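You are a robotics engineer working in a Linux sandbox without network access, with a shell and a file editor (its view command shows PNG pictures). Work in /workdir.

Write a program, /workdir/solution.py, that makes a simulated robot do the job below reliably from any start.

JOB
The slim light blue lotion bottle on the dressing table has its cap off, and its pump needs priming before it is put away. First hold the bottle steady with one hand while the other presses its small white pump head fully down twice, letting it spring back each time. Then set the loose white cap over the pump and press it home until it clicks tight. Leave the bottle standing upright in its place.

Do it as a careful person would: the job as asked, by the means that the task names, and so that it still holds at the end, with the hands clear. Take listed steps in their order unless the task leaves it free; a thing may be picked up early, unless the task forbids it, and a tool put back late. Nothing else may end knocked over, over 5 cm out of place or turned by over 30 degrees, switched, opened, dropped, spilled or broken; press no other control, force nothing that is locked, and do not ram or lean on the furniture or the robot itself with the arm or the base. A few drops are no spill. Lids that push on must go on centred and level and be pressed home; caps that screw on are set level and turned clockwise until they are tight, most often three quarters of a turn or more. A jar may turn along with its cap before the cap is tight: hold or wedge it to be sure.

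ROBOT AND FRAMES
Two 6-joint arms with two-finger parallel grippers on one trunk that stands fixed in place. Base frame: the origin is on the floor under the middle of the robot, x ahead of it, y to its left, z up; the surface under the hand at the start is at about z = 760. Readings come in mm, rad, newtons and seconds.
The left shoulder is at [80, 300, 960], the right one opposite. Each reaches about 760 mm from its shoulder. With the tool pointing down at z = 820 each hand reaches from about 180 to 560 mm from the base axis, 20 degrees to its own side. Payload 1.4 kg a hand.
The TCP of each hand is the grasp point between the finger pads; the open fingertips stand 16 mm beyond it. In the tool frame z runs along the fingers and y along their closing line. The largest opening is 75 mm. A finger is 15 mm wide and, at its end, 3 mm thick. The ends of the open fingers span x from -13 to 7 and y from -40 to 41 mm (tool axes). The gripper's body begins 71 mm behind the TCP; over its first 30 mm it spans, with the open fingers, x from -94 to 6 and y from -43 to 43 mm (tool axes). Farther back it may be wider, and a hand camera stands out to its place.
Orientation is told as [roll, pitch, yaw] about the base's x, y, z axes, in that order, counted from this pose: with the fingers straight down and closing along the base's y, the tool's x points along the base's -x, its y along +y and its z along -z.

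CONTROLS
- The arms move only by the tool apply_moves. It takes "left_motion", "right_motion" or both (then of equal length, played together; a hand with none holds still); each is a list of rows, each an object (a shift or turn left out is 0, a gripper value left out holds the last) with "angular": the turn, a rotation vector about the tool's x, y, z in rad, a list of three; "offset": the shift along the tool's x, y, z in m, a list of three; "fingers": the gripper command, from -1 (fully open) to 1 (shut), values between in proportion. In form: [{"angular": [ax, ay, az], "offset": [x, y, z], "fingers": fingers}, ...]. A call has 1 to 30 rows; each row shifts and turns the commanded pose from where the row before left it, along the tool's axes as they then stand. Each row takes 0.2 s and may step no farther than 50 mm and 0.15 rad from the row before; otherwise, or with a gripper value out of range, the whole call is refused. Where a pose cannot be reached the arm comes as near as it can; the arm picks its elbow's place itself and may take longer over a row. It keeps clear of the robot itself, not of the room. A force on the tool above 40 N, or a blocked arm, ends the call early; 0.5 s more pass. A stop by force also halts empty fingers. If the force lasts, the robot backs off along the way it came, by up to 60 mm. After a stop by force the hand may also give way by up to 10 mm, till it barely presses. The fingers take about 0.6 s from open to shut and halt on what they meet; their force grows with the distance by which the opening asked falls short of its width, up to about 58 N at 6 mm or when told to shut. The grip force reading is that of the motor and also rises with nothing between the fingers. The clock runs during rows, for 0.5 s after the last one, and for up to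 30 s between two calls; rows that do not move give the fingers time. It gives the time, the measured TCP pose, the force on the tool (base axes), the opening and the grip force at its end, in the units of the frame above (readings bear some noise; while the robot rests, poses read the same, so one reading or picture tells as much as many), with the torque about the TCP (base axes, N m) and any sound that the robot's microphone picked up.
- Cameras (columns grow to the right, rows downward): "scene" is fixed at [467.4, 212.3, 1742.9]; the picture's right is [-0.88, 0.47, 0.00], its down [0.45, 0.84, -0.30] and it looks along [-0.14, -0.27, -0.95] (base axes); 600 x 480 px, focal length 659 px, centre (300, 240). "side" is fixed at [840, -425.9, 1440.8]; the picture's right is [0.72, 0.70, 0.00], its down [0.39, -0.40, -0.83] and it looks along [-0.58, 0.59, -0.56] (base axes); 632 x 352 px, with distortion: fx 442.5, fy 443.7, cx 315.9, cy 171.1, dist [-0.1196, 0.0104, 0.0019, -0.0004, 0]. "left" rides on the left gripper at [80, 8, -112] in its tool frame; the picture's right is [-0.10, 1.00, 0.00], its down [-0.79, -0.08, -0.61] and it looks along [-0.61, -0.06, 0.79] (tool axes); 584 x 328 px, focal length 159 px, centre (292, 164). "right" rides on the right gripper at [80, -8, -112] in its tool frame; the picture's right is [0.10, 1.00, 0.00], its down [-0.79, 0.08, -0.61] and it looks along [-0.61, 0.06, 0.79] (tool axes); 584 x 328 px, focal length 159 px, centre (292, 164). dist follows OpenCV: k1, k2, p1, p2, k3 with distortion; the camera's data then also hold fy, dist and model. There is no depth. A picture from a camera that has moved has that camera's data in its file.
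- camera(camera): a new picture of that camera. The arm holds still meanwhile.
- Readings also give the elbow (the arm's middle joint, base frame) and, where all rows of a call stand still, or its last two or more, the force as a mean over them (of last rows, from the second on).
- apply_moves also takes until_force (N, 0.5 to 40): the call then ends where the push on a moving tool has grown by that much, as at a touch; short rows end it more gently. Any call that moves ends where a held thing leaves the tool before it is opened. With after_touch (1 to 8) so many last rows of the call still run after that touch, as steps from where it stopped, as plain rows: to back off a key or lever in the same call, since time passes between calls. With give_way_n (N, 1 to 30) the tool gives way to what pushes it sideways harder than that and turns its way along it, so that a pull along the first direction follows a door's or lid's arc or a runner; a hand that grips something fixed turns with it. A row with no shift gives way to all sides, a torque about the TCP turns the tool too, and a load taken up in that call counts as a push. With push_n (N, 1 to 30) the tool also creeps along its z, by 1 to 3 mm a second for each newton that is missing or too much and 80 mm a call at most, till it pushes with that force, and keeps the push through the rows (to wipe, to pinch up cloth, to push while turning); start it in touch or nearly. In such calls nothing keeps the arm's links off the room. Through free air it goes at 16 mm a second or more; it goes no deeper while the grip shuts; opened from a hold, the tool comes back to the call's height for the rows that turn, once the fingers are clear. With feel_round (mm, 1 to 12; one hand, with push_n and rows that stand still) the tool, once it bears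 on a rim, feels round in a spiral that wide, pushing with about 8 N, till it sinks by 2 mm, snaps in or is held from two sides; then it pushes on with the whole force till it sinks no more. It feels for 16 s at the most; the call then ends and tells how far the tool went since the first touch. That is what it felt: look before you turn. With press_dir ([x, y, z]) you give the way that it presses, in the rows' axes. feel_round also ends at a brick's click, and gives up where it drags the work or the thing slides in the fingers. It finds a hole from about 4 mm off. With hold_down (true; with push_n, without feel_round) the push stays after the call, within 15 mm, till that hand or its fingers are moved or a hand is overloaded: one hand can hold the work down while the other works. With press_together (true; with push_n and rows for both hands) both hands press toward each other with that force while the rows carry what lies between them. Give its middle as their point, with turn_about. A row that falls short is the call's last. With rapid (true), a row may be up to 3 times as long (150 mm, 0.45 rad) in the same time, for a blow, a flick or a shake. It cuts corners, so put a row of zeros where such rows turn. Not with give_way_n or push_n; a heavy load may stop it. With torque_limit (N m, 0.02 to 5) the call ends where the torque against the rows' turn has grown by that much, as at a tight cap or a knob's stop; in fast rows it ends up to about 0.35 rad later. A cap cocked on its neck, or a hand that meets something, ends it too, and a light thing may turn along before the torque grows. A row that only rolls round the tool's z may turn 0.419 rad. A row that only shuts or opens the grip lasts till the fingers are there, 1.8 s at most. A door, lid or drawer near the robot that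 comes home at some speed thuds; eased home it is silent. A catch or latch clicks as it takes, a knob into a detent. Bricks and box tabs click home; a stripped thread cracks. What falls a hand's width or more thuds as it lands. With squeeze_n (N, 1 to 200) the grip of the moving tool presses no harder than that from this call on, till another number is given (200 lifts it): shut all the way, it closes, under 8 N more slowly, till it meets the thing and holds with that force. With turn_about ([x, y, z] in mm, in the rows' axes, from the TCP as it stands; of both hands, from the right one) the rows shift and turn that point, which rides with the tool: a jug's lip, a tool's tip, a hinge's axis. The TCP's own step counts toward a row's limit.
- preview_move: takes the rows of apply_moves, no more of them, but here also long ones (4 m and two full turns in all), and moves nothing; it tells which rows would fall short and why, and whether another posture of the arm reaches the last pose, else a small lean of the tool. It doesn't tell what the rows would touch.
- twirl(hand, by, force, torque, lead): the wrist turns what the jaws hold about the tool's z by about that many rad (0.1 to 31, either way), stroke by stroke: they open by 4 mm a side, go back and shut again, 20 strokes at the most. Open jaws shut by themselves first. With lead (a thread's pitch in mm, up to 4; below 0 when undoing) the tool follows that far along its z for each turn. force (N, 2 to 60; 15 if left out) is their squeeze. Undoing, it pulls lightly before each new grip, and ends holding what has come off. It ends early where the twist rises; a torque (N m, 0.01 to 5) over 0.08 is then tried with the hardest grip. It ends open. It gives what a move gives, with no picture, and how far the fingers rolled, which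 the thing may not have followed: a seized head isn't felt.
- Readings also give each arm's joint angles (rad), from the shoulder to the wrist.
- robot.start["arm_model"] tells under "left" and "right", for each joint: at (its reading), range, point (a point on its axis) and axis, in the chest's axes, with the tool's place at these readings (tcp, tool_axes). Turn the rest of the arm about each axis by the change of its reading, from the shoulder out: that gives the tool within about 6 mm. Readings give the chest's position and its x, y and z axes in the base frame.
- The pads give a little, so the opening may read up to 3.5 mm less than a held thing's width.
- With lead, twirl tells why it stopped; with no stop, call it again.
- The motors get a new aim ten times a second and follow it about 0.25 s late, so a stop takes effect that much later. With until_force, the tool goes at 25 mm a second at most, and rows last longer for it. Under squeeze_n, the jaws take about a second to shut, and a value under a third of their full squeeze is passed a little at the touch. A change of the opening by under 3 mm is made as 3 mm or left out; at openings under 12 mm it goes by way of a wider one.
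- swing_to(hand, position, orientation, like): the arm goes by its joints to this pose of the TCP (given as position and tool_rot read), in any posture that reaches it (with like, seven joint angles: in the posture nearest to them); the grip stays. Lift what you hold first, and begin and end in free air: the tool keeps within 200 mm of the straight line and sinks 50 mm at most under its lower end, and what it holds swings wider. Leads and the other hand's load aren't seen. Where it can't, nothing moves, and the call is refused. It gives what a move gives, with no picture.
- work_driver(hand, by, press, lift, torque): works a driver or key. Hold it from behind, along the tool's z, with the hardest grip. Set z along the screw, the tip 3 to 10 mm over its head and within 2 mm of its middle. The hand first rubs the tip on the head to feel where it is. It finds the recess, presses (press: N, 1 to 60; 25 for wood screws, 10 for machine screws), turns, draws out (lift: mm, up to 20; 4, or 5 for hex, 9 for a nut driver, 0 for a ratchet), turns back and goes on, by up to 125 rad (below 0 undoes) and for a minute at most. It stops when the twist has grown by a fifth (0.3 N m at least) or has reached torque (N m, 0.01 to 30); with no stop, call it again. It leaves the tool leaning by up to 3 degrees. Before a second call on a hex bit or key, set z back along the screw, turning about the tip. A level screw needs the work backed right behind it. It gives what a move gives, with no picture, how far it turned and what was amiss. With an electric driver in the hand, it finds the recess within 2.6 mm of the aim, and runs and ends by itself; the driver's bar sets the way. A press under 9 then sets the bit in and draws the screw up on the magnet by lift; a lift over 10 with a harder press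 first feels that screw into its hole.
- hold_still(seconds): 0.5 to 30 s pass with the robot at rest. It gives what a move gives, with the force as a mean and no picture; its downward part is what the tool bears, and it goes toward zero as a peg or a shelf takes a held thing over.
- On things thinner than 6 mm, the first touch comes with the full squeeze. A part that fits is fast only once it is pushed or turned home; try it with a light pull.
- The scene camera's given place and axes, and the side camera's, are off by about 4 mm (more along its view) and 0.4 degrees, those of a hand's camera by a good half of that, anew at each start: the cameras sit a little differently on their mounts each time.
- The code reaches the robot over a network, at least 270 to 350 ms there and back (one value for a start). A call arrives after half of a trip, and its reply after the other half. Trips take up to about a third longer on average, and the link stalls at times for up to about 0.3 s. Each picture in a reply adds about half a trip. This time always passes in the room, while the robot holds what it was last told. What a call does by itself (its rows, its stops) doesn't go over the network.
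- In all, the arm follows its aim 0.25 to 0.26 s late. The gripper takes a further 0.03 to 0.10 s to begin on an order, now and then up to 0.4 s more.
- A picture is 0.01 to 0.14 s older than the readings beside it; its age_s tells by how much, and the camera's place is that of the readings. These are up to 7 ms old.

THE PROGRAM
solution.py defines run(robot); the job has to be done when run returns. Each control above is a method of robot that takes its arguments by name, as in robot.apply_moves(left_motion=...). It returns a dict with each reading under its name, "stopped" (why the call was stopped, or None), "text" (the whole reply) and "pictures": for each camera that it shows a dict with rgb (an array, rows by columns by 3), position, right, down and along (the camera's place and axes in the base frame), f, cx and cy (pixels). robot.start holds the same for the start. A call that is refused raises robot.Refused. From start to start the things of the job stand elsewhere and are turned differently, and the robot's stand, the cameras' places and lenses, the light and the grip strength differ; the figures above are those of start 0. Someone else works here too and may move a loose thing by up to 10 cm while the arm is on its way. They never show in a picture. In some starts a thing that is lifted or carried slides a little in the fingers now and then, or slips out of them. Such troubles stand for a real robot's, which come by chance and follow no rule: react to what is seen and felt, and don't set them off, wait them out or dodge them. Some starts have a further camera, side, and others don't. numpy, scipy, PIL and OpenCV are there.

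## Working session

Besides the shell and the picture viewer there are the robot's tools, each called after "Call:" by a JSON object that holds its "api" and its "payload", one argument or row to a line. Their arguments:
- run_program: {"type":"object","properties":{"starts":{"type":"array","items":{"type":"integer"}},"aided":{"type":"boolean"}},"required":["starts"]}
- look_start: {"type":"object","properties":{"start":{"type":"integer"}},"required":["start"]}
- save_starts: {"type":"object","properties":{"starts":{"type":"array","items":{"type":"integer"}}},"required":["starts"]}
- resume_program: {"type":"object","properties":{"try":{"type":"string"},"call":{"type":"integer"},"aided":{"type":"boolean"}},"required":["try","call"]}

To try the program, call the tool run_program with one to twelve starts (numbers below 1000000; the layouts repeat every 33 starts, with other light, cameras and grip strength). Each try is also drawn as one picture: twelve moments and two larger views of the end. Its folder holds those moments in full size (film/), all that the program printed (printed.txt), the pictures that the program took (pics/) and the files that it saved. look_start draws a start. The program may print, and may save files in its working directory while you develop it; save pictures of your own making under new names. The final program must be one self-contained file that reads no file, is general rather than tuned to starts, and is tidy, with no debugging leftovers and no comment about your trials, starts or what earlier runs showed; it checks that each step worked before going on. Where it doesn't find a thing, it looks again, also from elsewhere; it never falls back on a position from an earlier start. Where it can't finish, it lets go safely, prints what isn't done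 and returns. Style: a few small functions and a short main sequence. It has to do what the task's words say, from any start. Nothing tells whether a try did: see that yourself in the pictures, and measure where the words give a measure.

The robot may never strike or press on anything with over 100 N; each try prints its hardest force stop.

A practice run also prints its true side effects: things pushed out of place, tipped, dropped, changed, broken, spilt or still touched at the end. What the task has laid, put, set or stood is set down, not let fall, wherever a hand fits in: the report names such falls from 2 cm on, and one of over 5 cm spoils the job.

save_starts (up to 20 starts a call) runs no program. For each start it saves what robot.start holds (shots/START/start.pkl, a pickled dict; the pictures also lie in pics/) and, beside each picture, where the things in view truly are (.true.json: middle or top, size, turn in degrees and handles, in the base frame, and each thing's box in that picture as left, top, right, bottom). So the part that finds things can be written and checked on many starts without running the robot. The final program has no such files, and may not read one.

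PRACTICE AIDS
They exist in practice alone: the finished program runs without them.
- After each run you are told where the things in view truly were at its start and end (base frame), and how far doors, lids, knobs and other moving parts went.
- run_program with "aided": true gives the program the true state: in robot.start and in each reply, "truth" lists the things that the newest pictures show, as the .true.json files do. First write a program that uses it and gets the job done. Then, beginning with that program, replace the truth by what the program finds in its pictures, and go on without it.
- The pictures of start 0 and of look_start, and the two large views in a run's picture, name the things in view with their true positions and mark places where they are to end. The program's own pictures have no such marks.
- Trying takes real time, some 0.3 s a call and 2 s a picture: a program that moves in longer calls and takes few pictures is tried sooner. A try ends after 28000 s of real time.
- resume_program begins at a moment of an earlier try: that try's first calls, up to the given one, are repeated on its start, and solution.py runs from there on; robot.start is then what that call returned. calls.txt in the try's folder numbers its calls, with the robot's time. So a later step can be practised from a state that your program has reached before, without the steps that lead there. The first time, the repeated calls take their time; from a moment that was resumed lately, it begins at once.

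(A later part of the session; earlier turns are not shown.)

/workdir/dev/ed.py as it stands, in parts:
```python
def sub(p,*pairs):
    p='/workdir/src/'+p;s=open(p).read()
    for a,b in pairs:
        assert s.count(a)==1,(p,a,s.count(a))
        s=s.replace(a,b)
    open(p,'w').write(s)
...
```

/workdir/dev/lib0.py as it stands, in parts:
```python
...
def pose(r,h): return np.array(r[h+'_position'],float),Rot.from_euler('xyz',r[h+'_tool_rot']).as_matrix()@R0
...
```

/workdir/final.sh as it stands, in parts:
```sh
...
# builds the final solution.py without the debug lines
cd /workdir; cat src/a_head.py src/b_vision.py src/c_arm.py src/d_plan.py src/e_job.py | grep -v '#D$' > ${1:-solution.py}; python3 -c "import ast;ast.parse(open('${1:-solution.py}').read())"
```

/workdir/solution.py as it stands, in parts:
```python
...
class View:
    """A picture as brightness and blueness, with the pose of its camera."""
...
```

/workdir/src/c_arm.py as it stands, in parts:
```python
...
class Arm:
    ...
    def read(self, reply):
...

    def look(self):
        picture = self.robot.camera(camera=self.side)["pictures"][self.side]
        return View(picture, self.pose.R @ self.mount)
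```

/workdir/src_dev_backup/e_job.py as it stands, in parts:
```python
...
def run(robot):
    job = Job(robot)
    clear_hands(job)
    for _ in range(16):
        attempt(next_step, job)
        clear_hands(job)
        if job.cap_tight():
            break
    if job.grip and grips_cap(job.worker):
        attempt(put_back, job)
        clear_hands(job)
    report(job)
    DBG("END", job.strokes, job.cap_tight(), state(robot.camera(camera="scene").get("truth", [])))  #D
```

Call:
{"api": "run_program", "payload": {
  "starts": [726016,726017,726018,726019,726020,726021,726022,726023,726024,726025]
}}

```text
start 726016: the program ran to its end; ended at 1436 s after 981 calls; force stops 0; side effects: pile face lotion was pushed out of place; picture: runs/047_start726016/film.png
truly, at the start (base frame, mm): face lotion bottle middle [546.0, 88.0, 818.0], turned -160.0 degrees; face lotion bottle pump middle [546.0, 88.0, 886.0], slid to -0.0 (shut 0.0, open 4.0); face lotion bottle cap middle [490.0, 100.0, 775.0], turned -90.0 degrees; expired clay mask jar lid middle [690.0, 240.0, 798.0], turned -90.0 degrees; honey cream jar lid middle [675.0, 415.0, 797.0], turned -75.0 degrees; expired clay mask jar middle [690.0, 240.0, 781.0], turned -90.0 degrees; honey cream jar middle [675.0, 415.0, 780.0], turned -75.0 degrees; aloe cream jar lid middle [710.0, 330.0, 803.0], turned -15.0 degrees; lip balm stick cap middle [690.0, 160.0, 816.0], turned -90.0 degrees; aloe cream jar middle [710.0, 330.0, 782.0], turned -15.0 degrees; lip balm stick middle [690.0, 160.0, 792.0], turned -90.0 degrees; enzyme mask jar lid middle [752.0, 294.0, 783.0], turned 5.0 degrees; lip balm stick cap middle [710.0, 110.0, 816.0], turned -70.0 degrees; give-away box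 middle [750.0, -270.0, 805.0], turned -92.0 degrees; enzyme mask jar middle [752.0, 294.0, 773.0], turned 5.0 degrees; lip balm stick middle [710.0, 110.0, 792.0], turned -70.0 degrees
truly, at the end (base frame, mm): face lotion bottle middle [591.0, 130.0, 818.0], turned -162.0 degrees; face lotion bottle pump middle [591.0, 130.0, 886.0], slid to -0.0 (shut 0.0, open 4.0); face lotion bottle cap middle [591.0, 130.0, 883.0], turned 12.0 degrees; honey cream jar lid middle [675.0, 415.0, 797.0], turned -75.0 degrees; honey cream jar middle [675.0, 415.0, 780.0], turned -75.0 degrees; expired clay mask jar lid middle [690.0, 240.0, 798.0], turned -90.0 degrees; aloe cream jar lid middle [710.0, 330.0, 803.0], turned -15.0 degrees; expired clay mask jar middle [690.0, 240.0, 781.0], turned -90.0 degrees; aloe cream jar middle [710.0, 330.0, 782.0], turned -15.0 degrees; lip balm stick cap middle [690.0, 160.0, 816.0], turned -90.0 degrees; sleep cream jar lid middle [710.0, 495.0, 797.0], turned -132.0 degrees; lip balm stick middle [690.0, 160.0, 792.0], turned -90.0 degrees; day cream jar lid middle [685.0, 575.0, 798.0], turned -40.0 degrees; enzyme mask jar lid middle [752.0, 294.0, 783.0], turned 5.0 degrees; enzyme mask jar middle [752.0, 294.0, 773.0], turned 5.0 degrees; day cream jar middle [685.0, 575.0, 781.0], turned -40.0 degrees
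truly, parts that move: face lotion bottle pump slides from 0 (shut) to 4 (open) mm: -0 at the start, -0 to 4 on the way, -0 at the end
Trouble: the cap is not in the hand
Trouble: the fingertip does not settle over the bottle
Trouble: the cap did not click
Trouble: the fingertip does not settle over the bottle
Trouble: the bottle is not in the hand
Trouble: the fingertip does not settle over the bottle
Trouble: the bottle is not in the hand
Trouble: the fingertip does not settle over the bottle
Trouble: the bottle is not in the hand
Trouble: the fingertip does not settle over the bottle
Trouble: the bottle is not in the hand
Trouble: the fingertip does not settle over the bottle
Trouble: the bottle is not in the hand
Trouble: the fingertip does not settle over the bottle
Not done: pressing the cap home

start 726017: the program ran to its end; ended at 299 s after 188 calls; force stops 0; side effects: none; picture: runs/047_start726017/film.png
truly, at the start (base frame, mm): face lotion bottle middle [510.0, -64.0, 818.0], turned 179.0 degrees; face lotion bottle pump middle [510.0, -64.0, 886.0], slid to -0.0 (shut 0.0, open 4.0); face lotion bottle cap middle [540.0, 50.0, 775.0], turned -90.0 degrees; honey cream jar lid middle [725.0, 365.0, 797.0], turned -75.0 degrees; honey cream jar middle [725.0, 365.0, 780.0], turned -75.0 degrees; expired clay mask jar lid middle [740.0, 190.0, 798.0], turned -90.0 degrees; aloe cream jar lid middle [760.0, 280.0, 803.0], turned -15.0 degrees; expired clay mask jar middle [740.0, 190.0, 781.0], turned -90.0 degrees; aloe cream jar middle [760.0, 280.0, 782.0], turned -15.0 degrees; shea butter jar lid middle [778.0, 339.0, 795.0], turned -16.0 degrees; retinol cream jar lid middle [457.0, 679.0, 794.0], turned 0.0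 degrees; lip balm stick cap middle [740.0, 110.0, 816.0], turned -90.0 degrees; shea butter jar middle [778.0, 339.0, 779.0], turned -16.0 degrees; sleep cream jar lid middle [760.0, 445.0, 797.0], turned -132.0 degrees; lip balm stick middle [740.0, 110.0, 792.0], turned -90.0 degrees; sleep cream jar middle [760.0, 445.0, 781.0], turned -132.0 degrees
truly, at the end (base frame, mm): face lotion bottle middle [510.0, -65.0, 818.0], turned 179.0 degrees; face lotion bottle pump middle [510.0, -65.0, 886.0], slid to -0.0 (shut 0.0, open 4.0); face lotion bottle cap middle [510.0, -65.0, 882.0], turned -99.0 degrees; retinol cream jar lid middle [457.0, 679.0, 794.0], turned 0.0 degrees; honey cream jar lid middle [725.0, 365.0, 797.0], turned -75.0 degrees; honey cream jar middle [725.0, 365.0, 780.0], turned -75.0 degrees; slotted basket middle [365.0, 686.0, 755.0], turned -90.0 degrees; aloe cream jar lid middle [760.0, 280.0, 803.0], turned -15.0 degrees; rose lotion bottle cap middle [369.0, 746.0, 807.0], turned -90.0 degrees; sleep cream jar lid middle [760.0, 445.0, 797.0], turned -132.0 degrees; expired clay mask jar lid middle [740.0, 190.0, 798.0], turned -90.0 degrees; renewing serum bottle dropper middle [422.0, 748.0, 786.0], turned -90.0 degrees; aloe cream jar middle [760.0, 280.0, 782.0], turned -15.0 degrees; day cream jar lid middle [735.0, 525.0, 798.0], turned -40.0 degrees; shea butter jar lid middle [778.0, 339.0, 795.0], turned -16.0 degrees; sleep cream jar middle [760.0, 445.0, 781.0], turned -132.0 degrees
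truly, parts that move: face lotion bottle pump slides from 0 (shut) to 4 (open) mm: -0 at the start, -0 to 4 on the way, -0 at the end
The pump is primed and the cap is on tight.

start 726018: the program ran to its end; ended at 288 s after 183 calls; force stops 0; side effects: none; picture: runs/047_start726018/film.png
truly, at the start (base frame, mm): face lotion bottle middle [432.0, -92.0, 818.0], turned -63.0 degrees; face lotion bottle pump middle [432.0, -92.0, 886.0], slid to -0.0 (shut 0.0, open 4.0); face lotion bottle cap middle [490.0, 50.0, 775.0], turned -90.0 degrees; honey cream jar lid middle [675.0, 365.0, 797.0], turned -75.0 degrees; honey cream jar middle [675.0, 365.0, 780.0], turned -75.0 degrees; aloe cream jar lid middle [710.0, 280.0, 803.0], turned -15.0 degrees; expired clay mask jar lid middle [690.0, 190.0, 798.0], turned -90.0 degrees; expired clay mask jar middle [690.0, 190.0, 781.0], turned -90.0 degrees; aloe cream jar middle [710.0, 280.0, 782.0], turned -15.0 degrees; shea butter jar lid middle [728.0, 339.0, 795.0], turned -16.0 degrees; shea butter jar middle [728.0, 339.0, 779.0], turned -16.0 degrees; lip balm stick cap middle [690.0, 110.0, 816.0], turned -90.0 degrees; sleep cream jar lid middle [710.0, 445.0, 797.0], turned -132.0 degrees; sleep cream jar middle [710.0, 445.0, 781.0], turned -132.0 degrees; lip balm stick middle [690.0, 110.0, 792.0], turned -90.0 degrees; give-away box middle [750.0, -320.0, 805.0], turned -92.0 degrees
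truly, at the end (base frame, mm): face lotion bottle middle [431.0, -100.0, 818.0], turned -63.0 degrees; face lotion bottle pump middle [431.0, -100.0, 886.0], slid to -0.0 (shut 0.0, open 4.0); face lotion bottle cap middle [431.0, -100.0, 882.0], turned -110.0 degrees; honey cream jar lid middle [675.0, 365.0, 797.0], turned -75.0 degrees; honey cream jar middle [675.0, 365.0, 780.0], turned -75.0 degrees; aloe cream jar lid middle [710.0, 280.0, 803.0], turned -15.0 degrees; sleep cream jar lid middle [710.0, 445.0, 797.0], turned -132.0 degrees; aloe cream jar middle [710.0, 280.0, 782.0], turned -15.0 degrees; expired clay mask jar lid middle [690.0, 190.0, 798.0], turned -90.0 degrees; shea butter jar lid middle [728.0, 339.0, 795.0], turned -16.0 degrees; day cream jar lid middle [685.0, 525.0, 798.0], turned -40.0 degrees; sleep cream jar middle [710.0, 445.0, 781.0], turned -132.0 degrees; expired clay mask jar middle [690.0, 190.0, 781.0], turned -90.0 degrees; shea butter jar middle [728.0, 339.0, 779.0], turned -16.0 degrees; day cream jar middle [685.0, 525.0, 781.0], turned -40.0 degrees; give-away box middle [750.0, -320.0, 805.0], turned -92.0 degrees
truly, parts that move: face lotion bottle pump slides from 0 (shut) to 4 (open) mm: -0 at the start, -0 to 4 on the way, -0 at the end
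The pump is primed and the cap is on tight.

start 726019: the program ran to its end; ended at 291 s after 186 calls; force stops 0; side effects: none; picture: runs/047_start726019/film.png
truly, at the start (base frame, mm): face lotion bottle middle [564.0, 46.0, 818.0], turned -69.0 degrees; face lotion bottle pump middle [564.0, 46.0, 886.0], slid to -0.0 (shut 0.0, open 4.0); face lotion bottle cap middle [490.0, 50.0, 775.0], turned -90.0 degrees; honey cream jar lid middle [675.0, 365.0, 797.0], turned -75.0 degrees; honey cream jar middle [675.0, 365.0, 780.0], turned -75.0 degrees; aloe cream jar lid middle [710.0, 280.0, 803.0], turned -15.0 degrees; expired clay mask jar lid middle [690.0, 190.0, 798.0], turned -90.0 degrees; expired clay mask jar middle [690.0, 190.0, 781.0], turned -90.0 degrees; aloe cream jar middle [710.0, 280.0, 782.0], turned -15.0 degrees; shea butter jar lid middle [728.0, 339.0, 795.0], turned -16.0 degrees; shea butter jar middle [728.0, 339.0, 779.0], turned -16.0 degrees; sleep cream jar lid middle [710.0, 445.0, 797.0], turned -132.0 degrees; lip balm stick cap middle [690.0, 110.0, 816.0], turned -90.0 degrees; sleep cream jar middle [710.0, 445.0, 781.0], turned -132.0 degrees; lip balm stick middle [690.0, 110.0, 792.0], turned -90.0 degrees; give-away box middle [750.0, -320.0, 805.0], turned -92.0 degrees
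truly, at the end (base frame, mm): face lotion bottle middle [558.0, 53.0, 818.0], turned -69.0 degrees; face lotion bottle pump middle [558.0, 53.0, 886.0], slid to -0.0 (shut 0.0, open 4.0); honey cream jar lid middle [675.0, 365.0, 797.0], turned -75.0 degrees; face lotion bottle cap middle [558.0, 53.0, 882.0], turned -105.0 degrees; honey cream jar middle [675.0, 365.0, 780.0], turned -75.0 degrees; retinol cream jar lid middle [407.0, 679.0, 794.0], turned 0.0 degrees; aloe cream jar lid middle [710.0, 280.0, 803.0], turned -15.0 degrees; sleep cream jar lid middle [710.0, 445.0, 797.0], turned -132.0 degrees; expired clay mask jar lid middle [690.0, 190.0, 798.0], turned -90.0 degrees; aloe cream jar middle [710.0, 280.0, 782.0], turned -15.0 degrees; shea butter jar lid middle [728.0, 339.0, 795.0], turned -16.0 degrees; day cream jar lid middle [685.0, 525.0, 798.0], turned -40.0 degrees; sleep cream jar middle [710.0, 445.0, 781.0], turned -132.0 degrees; expired clay mask jar middle [690.0, 190.0, 781.0], turned -90.0 degrees; lip scrub jar lid middle [342.0, 697.0, 775.0], turned 111.0 degrees; shea butter jar middle [728.0, 339.0, 779.0], turned -16.0 degrees
truly, parts that move: face lotion bottle pump slides from 0 (shut) to 4 (open) mm: -0 at the start, -0 to 4 on the way, -0 at the end
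The pump is primed and the cap is on tight.

start 726020: the program ran to its end; ended at 281 s after 184 calls; force stops 0; side effects: none; picture: runs/047_start726020/film.png
truly, at the start (base frame, mm): face lotion bottle middle [420.0, 49.0, 818.0], turned -24.0 degrees; face lotion bottle pump middle [420.0, 49.0, 886.0], slid to -0.0 (shut 0.0, open 4.0); face lotion bottle cap middle [490.0, 50.0, 775.0], turned -90.0 degrees; honey cream jar lid middle [675.0, 365.0, 797.0], turned -75.0 degrees; honey cream jar middle [675.0, 365.0, 780.0], turned -75.0 degrees; expired clay mask jar lid middle [690.0, 190.0, 798.0], turned -90.0 degrees; aloe cream jar lid middle [710.0, 280.0, 803.0], turned -15.0 degrees; expired clay mask jar middle [690.0, 190.0, 781.0], turned -90.0 degrees; aloe cream jar middle [710.0, 280.0, 782.0], turned -15.0 degrees; shea butter jar lid middle [728.0, 339.0, 795.0], turned -16.0 degrees; shea butter jar middle [728.0, 339.0, 779.0], turned -16.0 degrees; lip balm stick cap middle [690.0, 110.0, 816.0], turned -90.0 degrees; sleep cream jar lid middle [710.0, 445.0, 797.0], turned -132.0 degrees; lip balm stick middle [690.0, 110.0, 792.0], turned -90.0 degrees; sleep cream jar middle [710.0, 445.0, 781.0], turned -132.0 degrees; give-away box middle [750.0, -320.0, 805.0], turned -92.0 degrees
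truly, at the end (base frame, mm): face lotion bottle middle [415.0, 45.0, 818.0], turned -24.0 degrees; face lotion bottle pump middle [415.0, 45.0, 886.0], slid to -0.0 (shut 0.0, open 4.0); face lotion bottle cap middle [415.0, 45.0, 882.0], turned -139.0 degrees; honey cream jar lid middle [675.0, 365.0, 797.0], turned -75.0 degrees; honey cream jar middle [675.0, 365.0, 780.0], turned -75.0 degrees; retinol cream jar lid middle [407.0, 679.0, 794.0], turned 0.0 degrees; aloe cream jar lid middle [710.0, 280.0, 803.0], turned -15.0 degrees; sleep cream jar lid middle [710.0, 445.0, 797.0], turned -132.0 degrees; expired clay mask jar lid middle [690.0, 190.0, 798.0], turned -90.0 degrees; aloe cream jar middle [710.0, 280.0, 782.0], turned -15.0 degrees; shea butter jar lid middle [728.0, 339.0, 795.0], turned -16.0 degrees; lip scrub jar lid middle [342.0, 697.0, 775.0], turned 111.0 degrees; day cream jar lid middle [685.0, 525.0, 798.0], turned -40.0 degrees; sleep cream jar middle [710.0, 445.0, 781.0], turned -132.0 degrees; lip scrub jar middle [346.0, 695.0, 763.0], turned 111.0 degrees; expired clay mask jar middle [690.0, 190.0, 781.0], turned -90.0 degrees
truly, parts that move: face lotion bottle pump slides from 0 (shut) to 4 (open) mm: -0 at the start, -0 to 4 on the way, -0 at the end
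The pump is primed and the cap is on tight.

start 726021: the program ran to its end; ended at 310 s after 193 calls; force stops 0; side effects: none; picture: runs/047_start726021/film.png
truly, at the start (base frame, mm): face lotion bottle middle [439.0, -74.0, 818.0], turned 33.0 degrees; face lotion bottle pump middle [439.0, -74.0, 886.0], slid to -0.0 (shut 0.0, open 4.0); face lotion bottle cap middle [490.0, 100.0, 775.0], turned -90.0 degrees; expired clay mask jar lid middle [690.0, 240.0, 798.0], turned -90.0 degrees; honey cream jar lid middle [675.0, 415.0, 797.0], turned -75.0 degrees; expired clay mask jar middle [690.0, 240.0, 781.0], turned -90.0 degrees; honey cream jar middle [675.0, 415.0, 780.0], turned -75.0 degrees; aloe cream jar lid middle [710.0, 330.0, 803.0], turned -15.0 degrees; aloe cream jar middle [710.0, 330.0, 782.0], turned -15.0 degrees; lip balm stick cap middle [690.0, 160.0, 816.0], turned -90.0 degrees; lip balm stick middle [690.0, 160.0, 792.0], turned -90.0 degrees; shea butter jar lid middle [728.0, 389.0, 795.0], turned -16.0 degrees; shea butter jar middle [728.0, 389.0, 779.0], turned -16.0 degrees; give-away box middle [750.0, -270.0, 805.0], turned -92.0 degrees; enzyme mask jar lid middle [752.0, 294.0, 783.0], turned 5.0 degrees; lip balm stick cap middle [710.0, 110.0, 816.0], turned -70.0 degrees
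truly, at the end (base frame, mm): face lotion bottle middle [446.0, -68.0, 818.0], turned 34.0 degrees; face lotion bottle pump middle [446.0, -68.0, 886.0], slid to -0.0 (shut 0.0, open 4.0); face lotion bottle cap middle [446.0, -68.0, 882.0], turned -101.0 degrees; honey cream jar lid middle [675.0, 415.0, 797.0], turned -75.0 degrees; honey cream jar middle [675.0, 415.0, 780.0], turned -75.0 degrees; expired clay mask jar lid middle [690.0, 240.0, 798.0], turned -90.0 degrees; aloe cream jar lid middle [710.0, 330.0, 803.0], turned -15.0 degrees; expired clay mask jar middle [690.0, 240.0, 781.0], turned -90.0 degrees; aloe cream jar middle [710.0, 330.0, 782.0], turned -15.0 degrees; lip balm stick cap middle [690.0, 160.0, 816.0], turned -90.0 degrees; sleep cream jar lid middle [710.0, 495.0, 797.0], turned -132.0 degrees; shea butter jar middle [728.0, 389.0, 779.0], turned -16.0 degrees; lip balm stick middle [690.0, 160.0, 792.0], turned -90.0 degrees; day cream jar lid middle [685.0, 575.0, 798.0], turned -40.0 degrees; enzyme mask jar lid middle [752.0, 294.0, 783.0], turned 5.0 degrees; give-away box middle [750.0, -270.0, 805.0], turned -92.0 degrees
truly, parts that move: face lotion bottle pump slides from 0 (shut) to 4 (open) mm: -0 at the start, -0 to 4 on the way, -0 at the end
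The pump is primed and the cap is on tight.

start 726022: the program ran to its end; ended at 279 s after 185 calls; force stops 0; side effects: none; picture: runs/047_start726022/film.png
truly, at the start (base frame, mm): face lotion bottle middle [425.0, -53.0, 818.0], turned -68.0 degrees; face lotion bottle pump middle [425.0, -53.0, 886.0], slid to -0.0 (shut 0.0, open 4.0); honey cream jar lid middle [675.0, 315.0, 797.0], turned -75.0 degrees; honey cream jar middle [675.0, 315.0, 780.0], turned -75.0 degrees; aloe cream jar lid middle [710.0, 230.0, 803.0], turned -15.0 degrees; face lotion bottle cap middle [490.0, 0.0, 775.0], turned -90.0 degrees; sleep cream jar lid middle [710.0, 395.0, 797.0], turned -132.0 degrees; aloe cream jar middle [710.0, 230.0, 782.0], turned -15.0 degrees; retinol cream jar lid middle [407.0, 629.0, 794.0], turned 0.0 degrees; shea butter jar lid middle [728.0, 289.0, 795.0], turned -16.0 degrees; sleep cream jar middle [710.0, 395.0, 781.0], turned -132.0 degrees; expired clay mask jar lid middle [690.0, 140.0, 798.0], turned -90.0 degrees; day cream jar lid middle [685.0, 475.0, 798.0], turned -40.0 degrees; shea butter jar middle [728.0, 289.0, 779.0], turned -16.0 degrees; expired clay mask jar middle [690.0, 140.0, 781.0], turned -90.0 degrees; day cream jar middle [685.0, 475.0, 781.0], turned -40.0 degrees
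truly, at the end (base frame, mm): face lotion bottle middle [421.0, -57.0, 818.0], turned -68.0 degrees; face lotion bottle pump middle [421.0, -57.0, 886.0], slid to -0.0 (shut 0.0, open 4.0); face lotion bottle cap middle [421.0, -57.0, 882.0], turned -82.0 degrees; honey cream jar lid middle [675.0, 315.0, 797.0], turned -75.0 degrees; honey cream jar middle [675.0, 315.0, 780.0], turned -75.0 degrees; lip mask jar lid middle [462.0, 639.0, 764.0], turned -90.0 degrees; day cream jar lid middle [685.0, 475.0, 798.0], turned -40.0 degrees; sleep cream jar lid middle [710.0, 395.0, 797.0], turned -132.0 degrees; renewing serum bottle dropper middle [372.0, 698.0, 786.0], turned -90.0 degrees; day cream jar middle [685.0, 475.0, 781.0], turned -40.0 degrees; essence bottle cap middle [415.0, 701.0, 809.0], turned -90.0 degrees; aloe cream jar lid middle [710.0, 230.0, 803.0], turned -15.0 degrees; shea butter jar lid middle [728.0, 289.0, 795.0], turned -16.0 degrees; black serum bottle dropper middle [468.0, 699.0, 781.0], turned -89.0 degrees; aloe cream jar middle [710.0, 230.0, 782.0], turned -15.0 degrees; shea butter jar middle [728.0, 289.0, 779.0], turned -16.0 degrees
truly, parts that move: face lotion bottle pump slides from 0 (shut) to 4 (open) mm: -0 at the start, -0 to 4 on the way, -0 at the end
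The pump is primed and the cap is on tight.

start 726023: the program ran to its end; ended at 274 s after 177 calls; force stops 0; side effects: none; picture: runs/047_start726023/film.png
truly, at the start (base frame, mm): face lotion bottle middle [363.0, 76.0, 818.0], turned -92.0 degrees; face lotion bottle pump middle [363.0, 76.0, 886.0], slid to -0.0 (shut 0.0, open 4.0); face lotion bottle cap middle [440.0, 100.0, 775.0], turned -90.0 degrees; expired clay mask jar lid middle [640.0, 240.0, 798.0], turned -90.0 degrees; expired clay mask jar middle [640.0, 240.0, 781.0], turned -90.0 degrees; honey cream jar lid middle [625.0, 415.0, 797.0], turned -75.0 degrees; aloe cream jar lid middle [660.0, 330.0, 803.0], turned -15.0 degrees; honey cream jar middle [625.0, 415.0, 780.0], turned -75.0 degrees; aloe cream jar middle [660.0, 330.0, 782.0], turned -15.0 degrees; lip balm stick cap middle [640.0, 160.0, 816.0], turned -90.0 degrees; lip balm stick middle [640.0, 160.0, 792.0], turned -90.0 degrees; shea butter jar lid middle [678.0, 389.0, 795.0], turned -16.0 degrees; shea butter jar middle [678.0, 389.0, 779.0], turned -16.0 degrees; give-away box middle [700.0, -270.0, 805.0], turned -92.0 degrees; enzyme mask jar lid middle [702.0, 294.0, 783.0], turned 5.0 degrees; enzyme mask jar middle [702.0, 294.0, 773.0], turned 5.0 degrees
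truly, at the end (base frame, mm): face lotion bottle middle [355.0, 80.0, 818.0], turned -91.0 degrees; face lotion bottle pump middle [355.0, 80.0, 886.0], slid to -0.0 (shut 0.0, open 4.0); face lotion bottle cap middle [355.0, 80.0, 882.0], turned -68.0 degrees; honey cream jar lid middle [625.0, 415.0, 797.0], turned -75.0 degrees; honey cream jar middle [625.0, 415.0, 780.0], turned -75.0 degrees; aloe cream jar lid middle [660.0, 330.0, 803.0], turned -15.0 degrees; expired clay mask jar lid middle [640.0, 240.0, 798.0], turned -90.0 degrees; aloe cream jar middle [660.0, 330.0, 782.0], turned -15.0 degrees; expired clay mask jar middle [640.0, 240.0, 781.0], turned -90.0 degrees; shea butter jar lid middle [678.0, 389.0, 795.0], turned -16.0 degrees; lip balm stick cap middle [640.0, 160.0, 816.0], turned -90.0 degrees; shea butter jar middle [678.0, 389.0, 779.0], turned -16.0 degrees; sleep cream jar lid middle [660.0, 495.0, 797.0], turned -132.0 degrees; sleep cream jar middle [660.0, 495.0, 781.0], turned -132.0 degrees; lip balm stick middle [640.0, 160.0, 792.0], turned -90.0 degrees; give-away box middle [700.0, -270.0, 805.0], turned -92.0 degrees
truly, parts that move: face lotion bottle pump slides from 0 (shut) to 4 (open) mm: -0 at the start, -0 to 4 on the way, -0 at the end
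The pump is primed and the cap is on tight.

start 726024: the program ran to its end; ended at 358 s after 206 calls; force stops 0; side effects: none; picture: runs/047_start726024/film.png
truly, at the start (base frame, mm): face lotion bottle middle [503.0, -9.0, 818.0], turned -28.0 degrees; face lotion bottle pump middle [503.0, -9.0, 886.0], slid to -0.0 (shut 0.0, open 4.0); face lotion bottle cap middle [540.0, 50.0, 775.0], turned -90.0 degrees; honey cream jar lid middle [725.0, 365.0, 797.0], turned -75.0 degrees; honey cream jar middle [725.0, 365.0, 780.0], turned -75.0 degrees; expired clay mask jar lid middle [740.0, 190.0, 798.0], turned -90.0 degrees; aloe cream jar lid middle [760.0, 280.0, 803.0], turned -15.0 degrees; expired clay mask jar middle [740.0, 190.0, 781.0], turned -90.0 degrees; aloe cream jar middle [760.0, 280.0, 782.0], turned -15.0 degrees; shea butter jar lid middle [778.0, 339.0, 795.0], turned -16.0 degrees; lip balm stick cap middle [740.0, 110.0, 816.0], turned -90.0 degrees; retinol cream jar lid middle [457.0, 679.0, 794.0], turned 0.0 degrees; shea butter jar middle [778.0, 339.0, 779.0], turned -16.0 degrees; sleep cream jar lid middle [760.0, 445.0, 797.0], turned -132.0 degrees; lip balm stick middle [740.0, 110.0, 792.0], turned -90.0 degrees; sleep cream jar middle [760.0, 445.0, 781.0], turned -132.0 degrees
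truly, at the end (base frame, mm): face lotion bottle middle [510.0, -13.0, 818.0], turned -27.0 degrees; face lotion bottle pump middle [510.0, -13.0, 886.0], slid to -0.0 (shut 0.0, open 4.0); face lotion bottle cap middle [510.0, -13.0, 882.0], turned -35.0 degrees; honey cream jar lid middle [725.0, 365.0, 797.0], turned -75.0 degrees; honey cream jar middle [725.0, 365.0, 780.0], turned -75.0 degrees; aloe cream jar lid middle [760.0, 280.0, 803.0], turned -15.0 degrees; renewing serum bottle dropper middle [422.0, 748.0, 786.0], turned -90.0 degrees; sleep cream jar lid middle [760.0, 445.0, 797.0], turned -132.0 degrees; expired clay mask jar lid middle [740.0, 190.0, 798.0], turned -90.0 degrees; day cream jar lid middle [735.0, 525.0, 798.0], turned -40.0 degrees; aloe cream jar middle [760.0, 280.0, 782.0], turned -15.0 degrees; essence bottle cap middle [465.0, 751.0, 809.0], turned -90.0 degrees; shea butter jar lid middle [778.0, 339.0, 795.0], turned -16.0 degrees
truly, parts that move: face lotion bottle pump slides from 0 (shut) to 4 (open) mm: -0 at the start, -0 to 4 on the way, -0 at the end
Trouble: the right hand cannot reach its place
The pump is primed and the cap is on tight.

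start 726025: the program ran to its end; ended at 279 s after 179 calls; force stops 0; side effects: none; picture: runs/047_start726025/film.png
truly, at the start (base frame, mm): face lotion bottle middle [412.0, 7.0, 818.0], turned 96.0 degrees; face lotion bottle pump middle [412.0, 7.0, 886.0], slid to -0.0 (shut 0.0, open 4.0); face lotion bottle cap middle [490.0, 50.0, 775.0], turned -90.0 degrees; honey cream jar lid middle [675.0, 365.0, 797.0], turned -75.0 degrees; honey cream jar middle [675.0, 365.0, 780.0], turned -75.0 degrees; aloe cream jar lid middle [710.0, 280.0, 803.0], turned -15.0 degrees; expired clay mask jar lid middle [690.0, 190.0, 798.0], turned -90.0 degrees; aloe cream jar middle [710.0, 280.0, 782.0], turned -15.0 degrees; expired clay mask jar middle [690.0, 190.0, 781.0], turned -90.0 degrees; shea butter jar lid middle [728.0, 339.0, 795.0], turned -16.0 degrees; shea butter jar middle [728.0, 339.0, 779.0], turned -16.0 degrees; sleep cream jar lid middle [710.0, 445.0, 797.0], turned -132.0 degrees; lip balm stick cap middle [690.0, 110.0, 816.0], turned -90.0 degrees; sleep cream jar middle [710.0, 445.0, 781.0], turned -132.0 degrees; lip balm stick middle [690.0, 110.0, 792.0], turned -90.0 degrees; give-away box middle [750.0, -320.0, 805.0], turned -92.0 degrees
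truly, at the end (base frame, mm): face lotion bottle middle [418.0, -1.0, 818.0], turned 93.0 degrees; face lotion bottle pump middle [418.0, -1.0, 886.0], slid to -0.0 (shut 0.0, open 4.0); honey cream jar lid middle [675.0, 365.0, 797.0], turned -75.0 degrees; honey cream jar middle [675.0, 365.0, 780.0], turned -75.0 degrees; face lotion bottle cap middle [418.0, -1.0, 882.0], turned -70.0 degrees; retinol cream jar lid middle [407.0, 679.0, 794.0], turned 0.0 degrees; aloe cream jar lid middle [710.0, 280.0, 803.0], turned -15.0 degrees; sleep cream jar lid middle [710.0, 445.0, 797.0], turned -132.0 degrees; expired clay mask jar lid middle [690.0, 190.0, 798.0], turned -90.0 degrees; aloe cream jar middle [710.0, 280.0, 782.0], turned -15.0 degrees; shea butter jar lid middle [728.0, 339.0, 795.0], turned -16.0 degrees; day cream jar lid middle [685.0, 525.0, 798.0], turned -40.0 degrees; sleep cream jar middle [710.0, 445.0, 781.0], turned -132.0 degrees; expired clay mask jar middle [690.0, 190.0, 781.0], turned -90.0 degrees; shea butter jar middle [728.0, 339.0, 779.0], turned -16.0 degrees; day cream jar middle [685.0, 525.0, 781.0], turned -40.0 degrees
truly, parts that move: face lotion bottle pump slides from 0 (shut) to 4 (open) mm: -0 at the start, -0 to 4 on the way, -0 at the end
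The pump is primed and the cap is on tight.
```

View /workdir/runs/047_start726016/film.png

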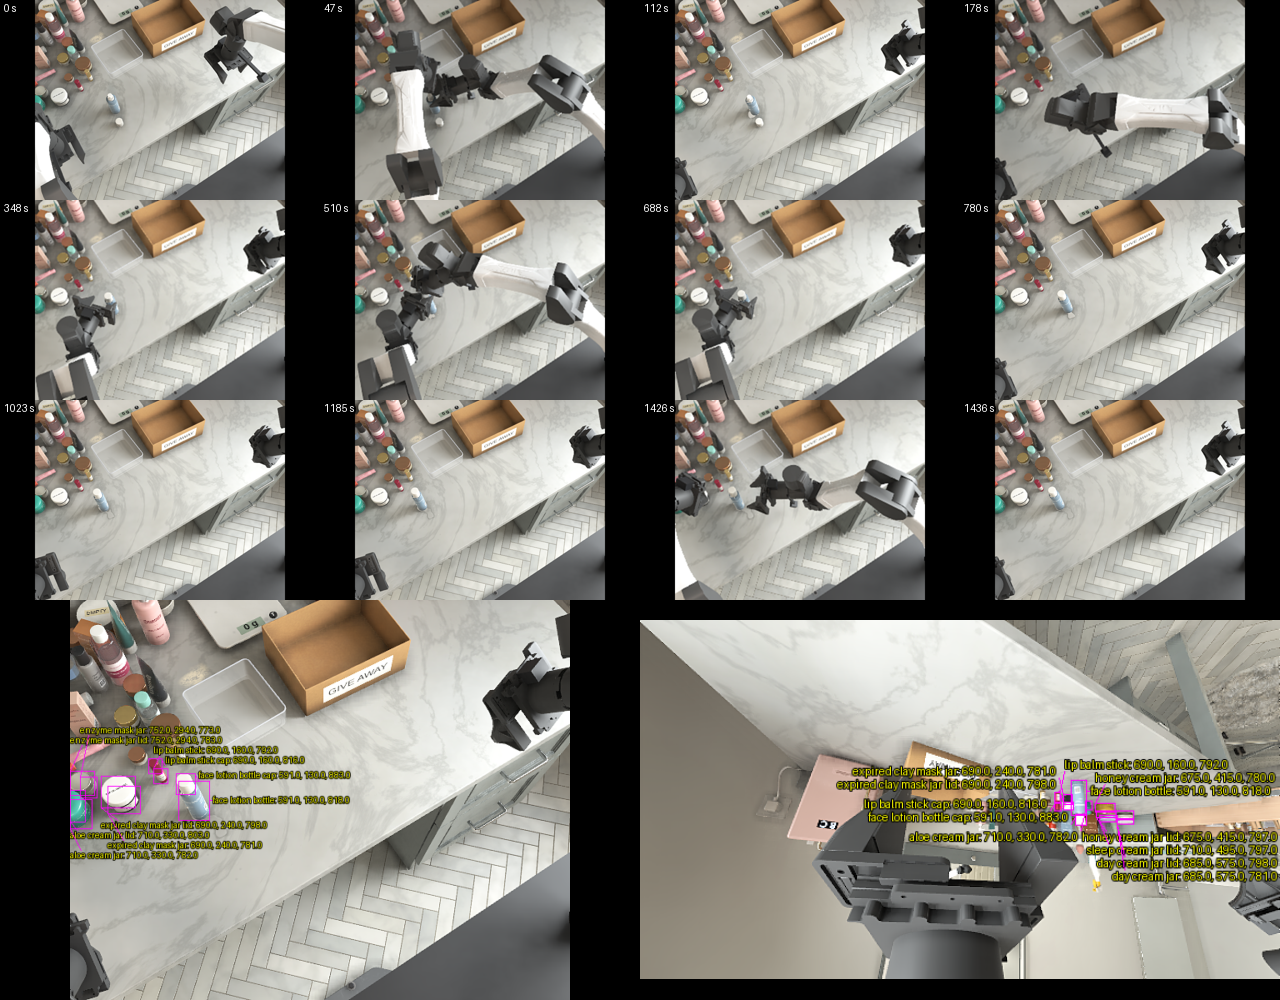

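```bash
cd /workdir && cmp solution.py final_v1.py && cd runs/047_start726016 && ls pics | grep scene | grep png | tr '\n' ' '; echo; cat ../../lg.sh; cat ../../dev/sum.py; cat ../../dev/ed.py; ls ../../dev
```

```text
000_scene.png 006_scene.png 085_scene.png 1038_scene.png 127_scene.png 285_scene.png 348_scene.png 411_scene.png 473_scene.png 524_scene.png 586_scene.png 636_scene.png 697_scene.png 748_scene.png 809_scene.png 859_scene.png 920_scene.png 977_scene.png 
#!/bin/bash
# usage: lg.sh run [grep pattern]
cd /workdir; grep -E "${2:-.}" runs/$1/log.txt | sed 's/  */ /g; s/\[ /[/g; s/ \]/]/g' | cut -c1-200
# compact summary of logs: sum.py runprefix
import sys,glob,re,numpy as np
for d in sorted(glob.glob('/workdir/runs/'+sys.argv[1]+'*')):
    o=[];last=None;al=0;hook=[];skew=None;tip=''
    try: L=open(d+'/log.txt').read().split('\n')
    except FileNotFoundError: print(d,'no log'); continue
    for l in L:
        l=re.sub(r' +',' ',l).replace('[ ','[').replace(' ]',']')
        m=re.search(r'B \[(\d+), (-?\d+), (-?\d+)\]',l)
        if m:
            p=np.array(list(map(int,m.groups())))
            if last is None: last=p0=p
            if np.linalg.norm(p-last)>8: o.append(f"MOVED{(p-last).tolist()}".replace(' ',''));last=p
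        if l.startswith('PLAN'): o.append('|| '+re.sub(r'\.\d?','',l[5:]))
        elif l.startswith('TIP'): x,y,s=map(float,re.sub(r'[\[\]]','',l[4:]).split());tip=f"({x:.0f},{y:.0f})" if s>0.3 else '?'
        elif l.startswith('AIM'): o.append(f"aim{tip}{np.linalg.norm(list(map(float,l[5:-1].split()))[:2]):.0f}")
        elif l.startswith('PUSH'):
            f=re.match(r'PUSH \d+ \d+ \[\S+ \S+ (\S+)\]',l).group(1);n=re.search(r'now (\S+)',l);F=f"{float(f):.0f}N"+(f"/{abs(float(n.group(1))):.1f}" if n and float(n.group(1)) else '')
            if o[-1].endswith('/4.0') and F.endswith('/4.0'): o[-1]=o[-1][:-4]+'-'+F
            else: o.append(F)
        elif l.startswith('STROKE'): o.append('S'+l.split()[1]+';')
        elif l.startswith('ALIGN'):
            al+=1;A=l
            if skew is None: skew=re.search(r'\] (\d+)',l).group(1)
        elif l.startswith('DRIFT'): o.append('dr'+','.join(f'{float(v):.0f}' for v in l[7:-1].split()))
        elif l.startswith('SLID'): o.append('slid'+l[5:])
        elif l.startswith('BARE'): o.append('bare'+l[5:])
        elif l.startswith('HOOK'): hook.append(f"{float(l.split()[1]):.0f}")
        elif l.startswith('SEAT'): o.append(f"al{al} sk{skew} h{','.join(hook)} {re.sub(r' (Ct|Fz).*','',l[5:])};");al=0;hook=[];skew=None
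        elif l.startswith('TROUBLE'): o.append('!!'+l[8:]+'!!')
        elif 'TEXT' in l: o.append(l.strip()[14:60].strip("']"))
        elif l.startswith('END'): o.append('|| '+' '.join(l.split()[:3])+(f" d{np.linalg.norm(p-p0):.0f} "+re.sub(r'.*C \[\d+, -?\d+, ','z',l) if m else ''))
    print(d.split('_start')[-1]+':',*o)
def sub(p,*pairs):
    p='/workdir/src/'+p;s=open(p).read()
    for a,b in pairs:
        assert s.count(a)==1,(p,a,s.count(a))
        s=s.replace(a,b)
    open(p,'w').write(s)
def redef(p,name,text):
    import re
    p='/workdir/src/'+p;s=open(p).read()
    m=re.search(r'^def '+name+r'\(.*?(?=\n\n\n|\Z)',s,re.S|re.M);assert m,name
    open(p,'w').write(s[:m.start()]+text.strip('\n')+('\n' if m.end()==len(s) else '')+s[m.end():])
camerr.py
common.py
dbg.py
e1.py
e2.py
e3.py
e4.py
ed.py
fit0.py
hk.py
hs.py
lib0.py
mont.py
mouth_variants.py
reach.py
seats.py
show.py
sum.py
t1.py
t10.py
t11.py
t12.py
t13.py
t14.py
t15.py
t16.py
t17.py
t18.py
t19.py
t2.py
t20.py
t21.py
t22.py
t23.py
t24.py
t25.py
t26.py
t27.py
t28.py
t29.py
t3.py
t30.py
t31.py
t32.py
t33.py
t34.py
t35.py
t36.py
t37.py
t38.py
t39.py
t4.py
t40.py
t41.py
t42.py
t43.py
t44.py
t45.py
t46.py
t47.py
t48.py
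t5.py
t6.py
t7.py
t8.py
t9.py
x_block.py
x_cap1.py
x_cap2.py
x_common.py
zoom.py
```

```bash
cd /workdir && python3 - <<'E'
exec(open('/workdir/dev/ed.py').read())
sub('c_arm.py',('''    def look(self):
''','''    def look(self):
        reply = self.robot.camera(camera=self.side)  #D
        self.reply = {**self.reply, "truth": reply.get("truth", [])}  #D
        view = View(reply["pictures"][self.side], self.pose.R @ self.mount)  #D
        view.truth = reply.get("truth")  #D
        return view  #D
'''))
E
./final.sh /tmp/f.py && cmp /tmp/f.py final_v1.py && ./mk.sh src/d_plan.py src/e_job.py && sed -i 's/for _ in range(16):/for _ in range(7):/' solution.py && grep -n "#D$" src/e_job.py | cut -c1-210 | head -50
```

```text
52:    KEEP(scene=reply["pictures"]["scene"], truth=reply.get("truth"))  #D
53:    DBG("truth", state(reply.get("truth", [])))  #D
65:    DBG("survey bottle", [(round(float(f.support), 2), f.foot) for f in found[:2]])  #D
75:            DBG("survey cap", round(score, 2), foot)  #D
131:    DBG("CROSS", error, round(found.support, 2))  #D
149:        DBG("AIM", (tip - arm.bottle.foot) @ upright(arm.bottle))  #D
164:    DBG("SHIFT", shift)  #D
173:    DBG("BARE", np.abs(edges).max().round(2))  #D
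188:    DBG("PLAN hold", job.helper.side, np.degrees(np.array([holding.azimuth, pressing.azimuth, pressing.stations[-1].tilt])))  #D
209:        DBG("PUSH", round(push), round(lag), arm.force, state(arm.reply.get("truth", [])))  #D
231:        DBG("STROKE", heights[edge], round(at_rest[edge], 2), round(pressed[edge], 2), round(released[edge], 2), force)  #D
244:    DBG("SLID", arm.side, shift[:2])  #D
284:    DBG("GRIP", job.grip.foot, np.degrees(grip_tilt(job.grip)).round(1), round(cap.support, 2))  #D
323:    DBG("PLAN pick", arm.side, np.degrees(np.array([way.azimuth, way.stations[-1].tilt])), round(clearance(way, job.cap, BOTTLE, job.bottle)))  #D
358:        DBG("ALIGN V", rim_place(job, way, cap), round(np.degrees(skew)), rel(arm, way))  #D
370:    DBG("SEAT %.1f %.1f (%.0f,%.0f) e%.0f" % (left, height, place[0], place[2], 100 * np.abs(rim).max()), rel(job.worker, way))  #D
385:    DBG("DRIFT", drift @ turn(way.azimuth * UP))  #D
393:        DBG("HOOK %.1f" % lean, rel(job.helper, way))  #D
404:    DBG("PLAN cap", np.degrees(np.array([way.azimuth, way.stations[-1].tilt, watching.azimuth])))  #D
414:            DBG("RELEASED", rel(arm, way))  #D
451:        DBG("TROUBLE", trouble)  #D
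480:    DBG("END", job.strokes, job.cap_tight(), state(robot.camera(camera="scene").get("truth", [])))  #D
```

Call:
{"api": "run_program", "payload": {
  "starts": [726016],
  "aided": true
}}

```text
start 726016: the program ran to its end; ended at 327 s after 211 calls; force stops 0; side effects: none; picture: runs/048_start726016/film.png
truly, at the start (base frame, mm): face lotion bottle middle [546.0, 88.0, 818.0], turned -160.0 degrees; face lotion bottle pump middle [546.0, 88.0, 886.0], slid to -0.0 (shut 0.0, open 4.0); face lotion bottle cap middle [490.0, 100.0, 775.0], turned -90.0 degrees; expired clay mask jar lid middle [690.0, 240.0, 798.0], turned -90.0 degrees; honey cream jar lid middle [675.0, 415.0, 797.0], turned -75.0 degrees; expired clay mask jar middle [690.0, 240.0, 781.0], turned -90.0 degrees; honey cream jar middle [675.0, 415.0, 780.0], turned -75.0 degrees; aloe cream jar lid middle [710.0, 330.0, 803.0], turned -15.0 degrees; lip balm stick cap middle [690.0, 160.0, 816.0], turned -90.0 degrees; aloe cream jar middle [710.0, 330.0, 782.0], turned -15.0 degrees; lip balm stick middle [690.0, 160.0, 792.0], turned -90.0 degrees; enzyme mask jar lid middle [752.0, 294.0, 783.0], turned 5.0 degrees; lip balm stick cap middle [710.0, 110.0, 816.0], turned -70.0 degrees; give-away box middle [750.0, -270.0, 805.0], turned -92.0 degrees; enzyme mask jar middle [752.0, 294.0, 773.0], turned 5.0 degrees; lip balm stick middle [710.0, 110.0, 792.0], turned -70.0 degrees
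truly, at the end (base frame, mm): face lotion bottle middle [547.0, 92.0, 818.0], turned -159.0 degrees; face lotion bottle pump middle [547.0, 92.0, 886.0], slid to -0.0 (shut 0.0, open 4.0); face lotion bottle cap middle [547.0, 92.0, 882.0], turned -98.0 degrees; honey cream jar lid middle [675.0, 415.0, 797.0], turned -75.0 degrees; honey cream jar middle [675.0, 415.0, 780.0], turned -75.0 degrees; expired clay mask jar lid middle [690.0, 240.0, 798.0], turned -90.0 degrees; aloe cream jar lid middle [710.0, 330.0, 803.0], turned -15.0 degrees; expired clay mask jar middle [690.0, 240.0, 781.0], turned -90.0 degrees; aloe cream jar middle [710.0, 330.0, 782.0], turned -15.0 degrees; lip balm stick cap middle [690.0, 160.0, 816.0], turned -90.0 degrees; sleep cream jar lid middle [710.0, 495.0, 797.0], turned -132.0 degrees; lip balm stick middle [690.0, 160.0, 792.0], turned -90.0 degrees; day cream jar lid middle [685.0, 575.0, 798.0], turned -40.0 degrees; enzyme mask jar lid middle [752.0, 294.0, 783.0], turned 5.0 degrees; day cream jar middle [685.0, 575.0, 781.0], turned -40.0 degrees; enzyme mask jar middle [752.0, 294.0, 773.0], turned 5.0 degrees
truly, parts that move: face lotion bottle pump slides from 0 (shut) to 4 (open) mm: -0 at the start, -0 to 4 on the way, -0 at the end
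The pump is primed and the cap is on tight.
```

```bash
cd /workdir && python3 dev/sum.py 048; cat dev/mont.py; ls runs/047_start726016/pics | grep png | sort -n | awk -F_ '$1>=85 && $1<=586' | sed 's/.png//; s/_left/L/; s/_right/R/; s/_scene/SCENE/' | tr '\n' ' '; cat runs/047_start726016/pics/348_scene.json | head -c 600; ls runs/047_start726016/pics | grep -c true
```

```text
726016: || hold right [75 -45 26] aim(-0,1)1 11N/2.7 20N-28N/4.0 S129.25; 11N/2.2 19N-28N/4.0 S129.5; || pick left [-10 50] 23 || cap [-20 51 70] dr6,2,-5 al9 sk3 h0,-0,0,0,0 0.0 110.1 (-2,111) e2 T 0,0,109.5 Bt 0.0,0.0; || hold right [75 -45 26] bare0.03 aim(6,-8)6 aim(2,1)2 snap 14N || END 2 True d4 z882] tilt 0
import sys,cv2,numpy as np,glob,os
# usage: mont.py out cols scale files... ; hand pictures are turned upright
out,cols,sc=sys.argv[1],int(sys.argv[2]),float(sys.argv[3]);ims=[]
for f in sys.argv[4:]:
    crop=None
    if ':' in f: f,c=f.split(':');crop=list(map(int,c.split(',')))
    im=cv2.imread(f)
    if crop: im=im[crop[1]:crop[3],crop[0]:crop[2]]
    if 'left' in os.path.basename(f) or 'right' in os.path.basename(f): im=im[::-1,::-1]
    im=cv2.resize(im,None,fx=sc,fy=sc,interpolation=cv2.INTER_CUBIC)
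    cv2.putText(im,os.path.basename(f)[:-4],(3,14),0,0.5,(0,255,255),1);ims.append(im)
H=max(i.shape[0] for i in ims);W=max(i.shape[1] for i in ims)
M=np.zeros((H*((len(ims)+cols-1)//cols),W*cols,3),np.uint8)
for k,i in enumerate(ims): M[k//cols*H:k//cols*H+i.shape[0],k%cols*W:k%cols*W+i.shape[1]]=i
cv2.imwrite(out,M)
085SCENE 089L 094L 101L 106L 112L 118L 120L 127SCENE 131R 133R 135R 139R 143R 146R 153R 156R 163L 168L 170R 171L 175R 176L 181R 182L 184R 185L 191R 192L 197R 198L 204R 205L 210R 211L 216R 217L 223R 224L 229R 230L 236R 237L 242R 243L 248R 249L 255R 256L 261R 262L 264L 266L 269L 271L 273L 274R 275L 285SCENE 289R 291R 292R 298L 303L 308L 314L 315R 320L 321R 326L 327R 332L 333R 339L 340R 348SCENE 355L 361L 362L 364R 366R 368R 370R 371L 376L 382L 387L 389L 411SCENE 415R 417R 418R 423L 429L 434L 439L 440R 445L 446R 451L 452R 458L 459R 464L 465R 473SCENE 480L 485L 486L 488R 491R 493R 495R 496L 501L 506L 511L 524SCENE 528R 530R 531R 536L 541L 547L 552L 553R 558L 559R 564L 565R 570L 571R 576L 577R 586SCENE {"position": [136.3, 145.3, 1715.4], "right": [-0.5256, -0.8507, 0.0], "down": [-0.7788, 0.4812, -0.4025], "along": [0.3424, -0.2115, -0.9154], "f": 659.4, "cx": 300.0, "cy": 240.0, "age_s": 0.093}0
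```

```bash
cd /workdir && P=runs/047_start726016/pics; C=":222,60,362,230"; python3 dev/mont.py /tmp/m1.png 6 1.5 $(for n in 308_left 314_left 315_right 326_left 327_right 340_right 361_left 368_right 370_right 371_left 382_left 387_left 439_left 440_right 465_right 496_left 506_left 511_left; do echo $P/$n.png$C; done)
```

```text
(no output)
```

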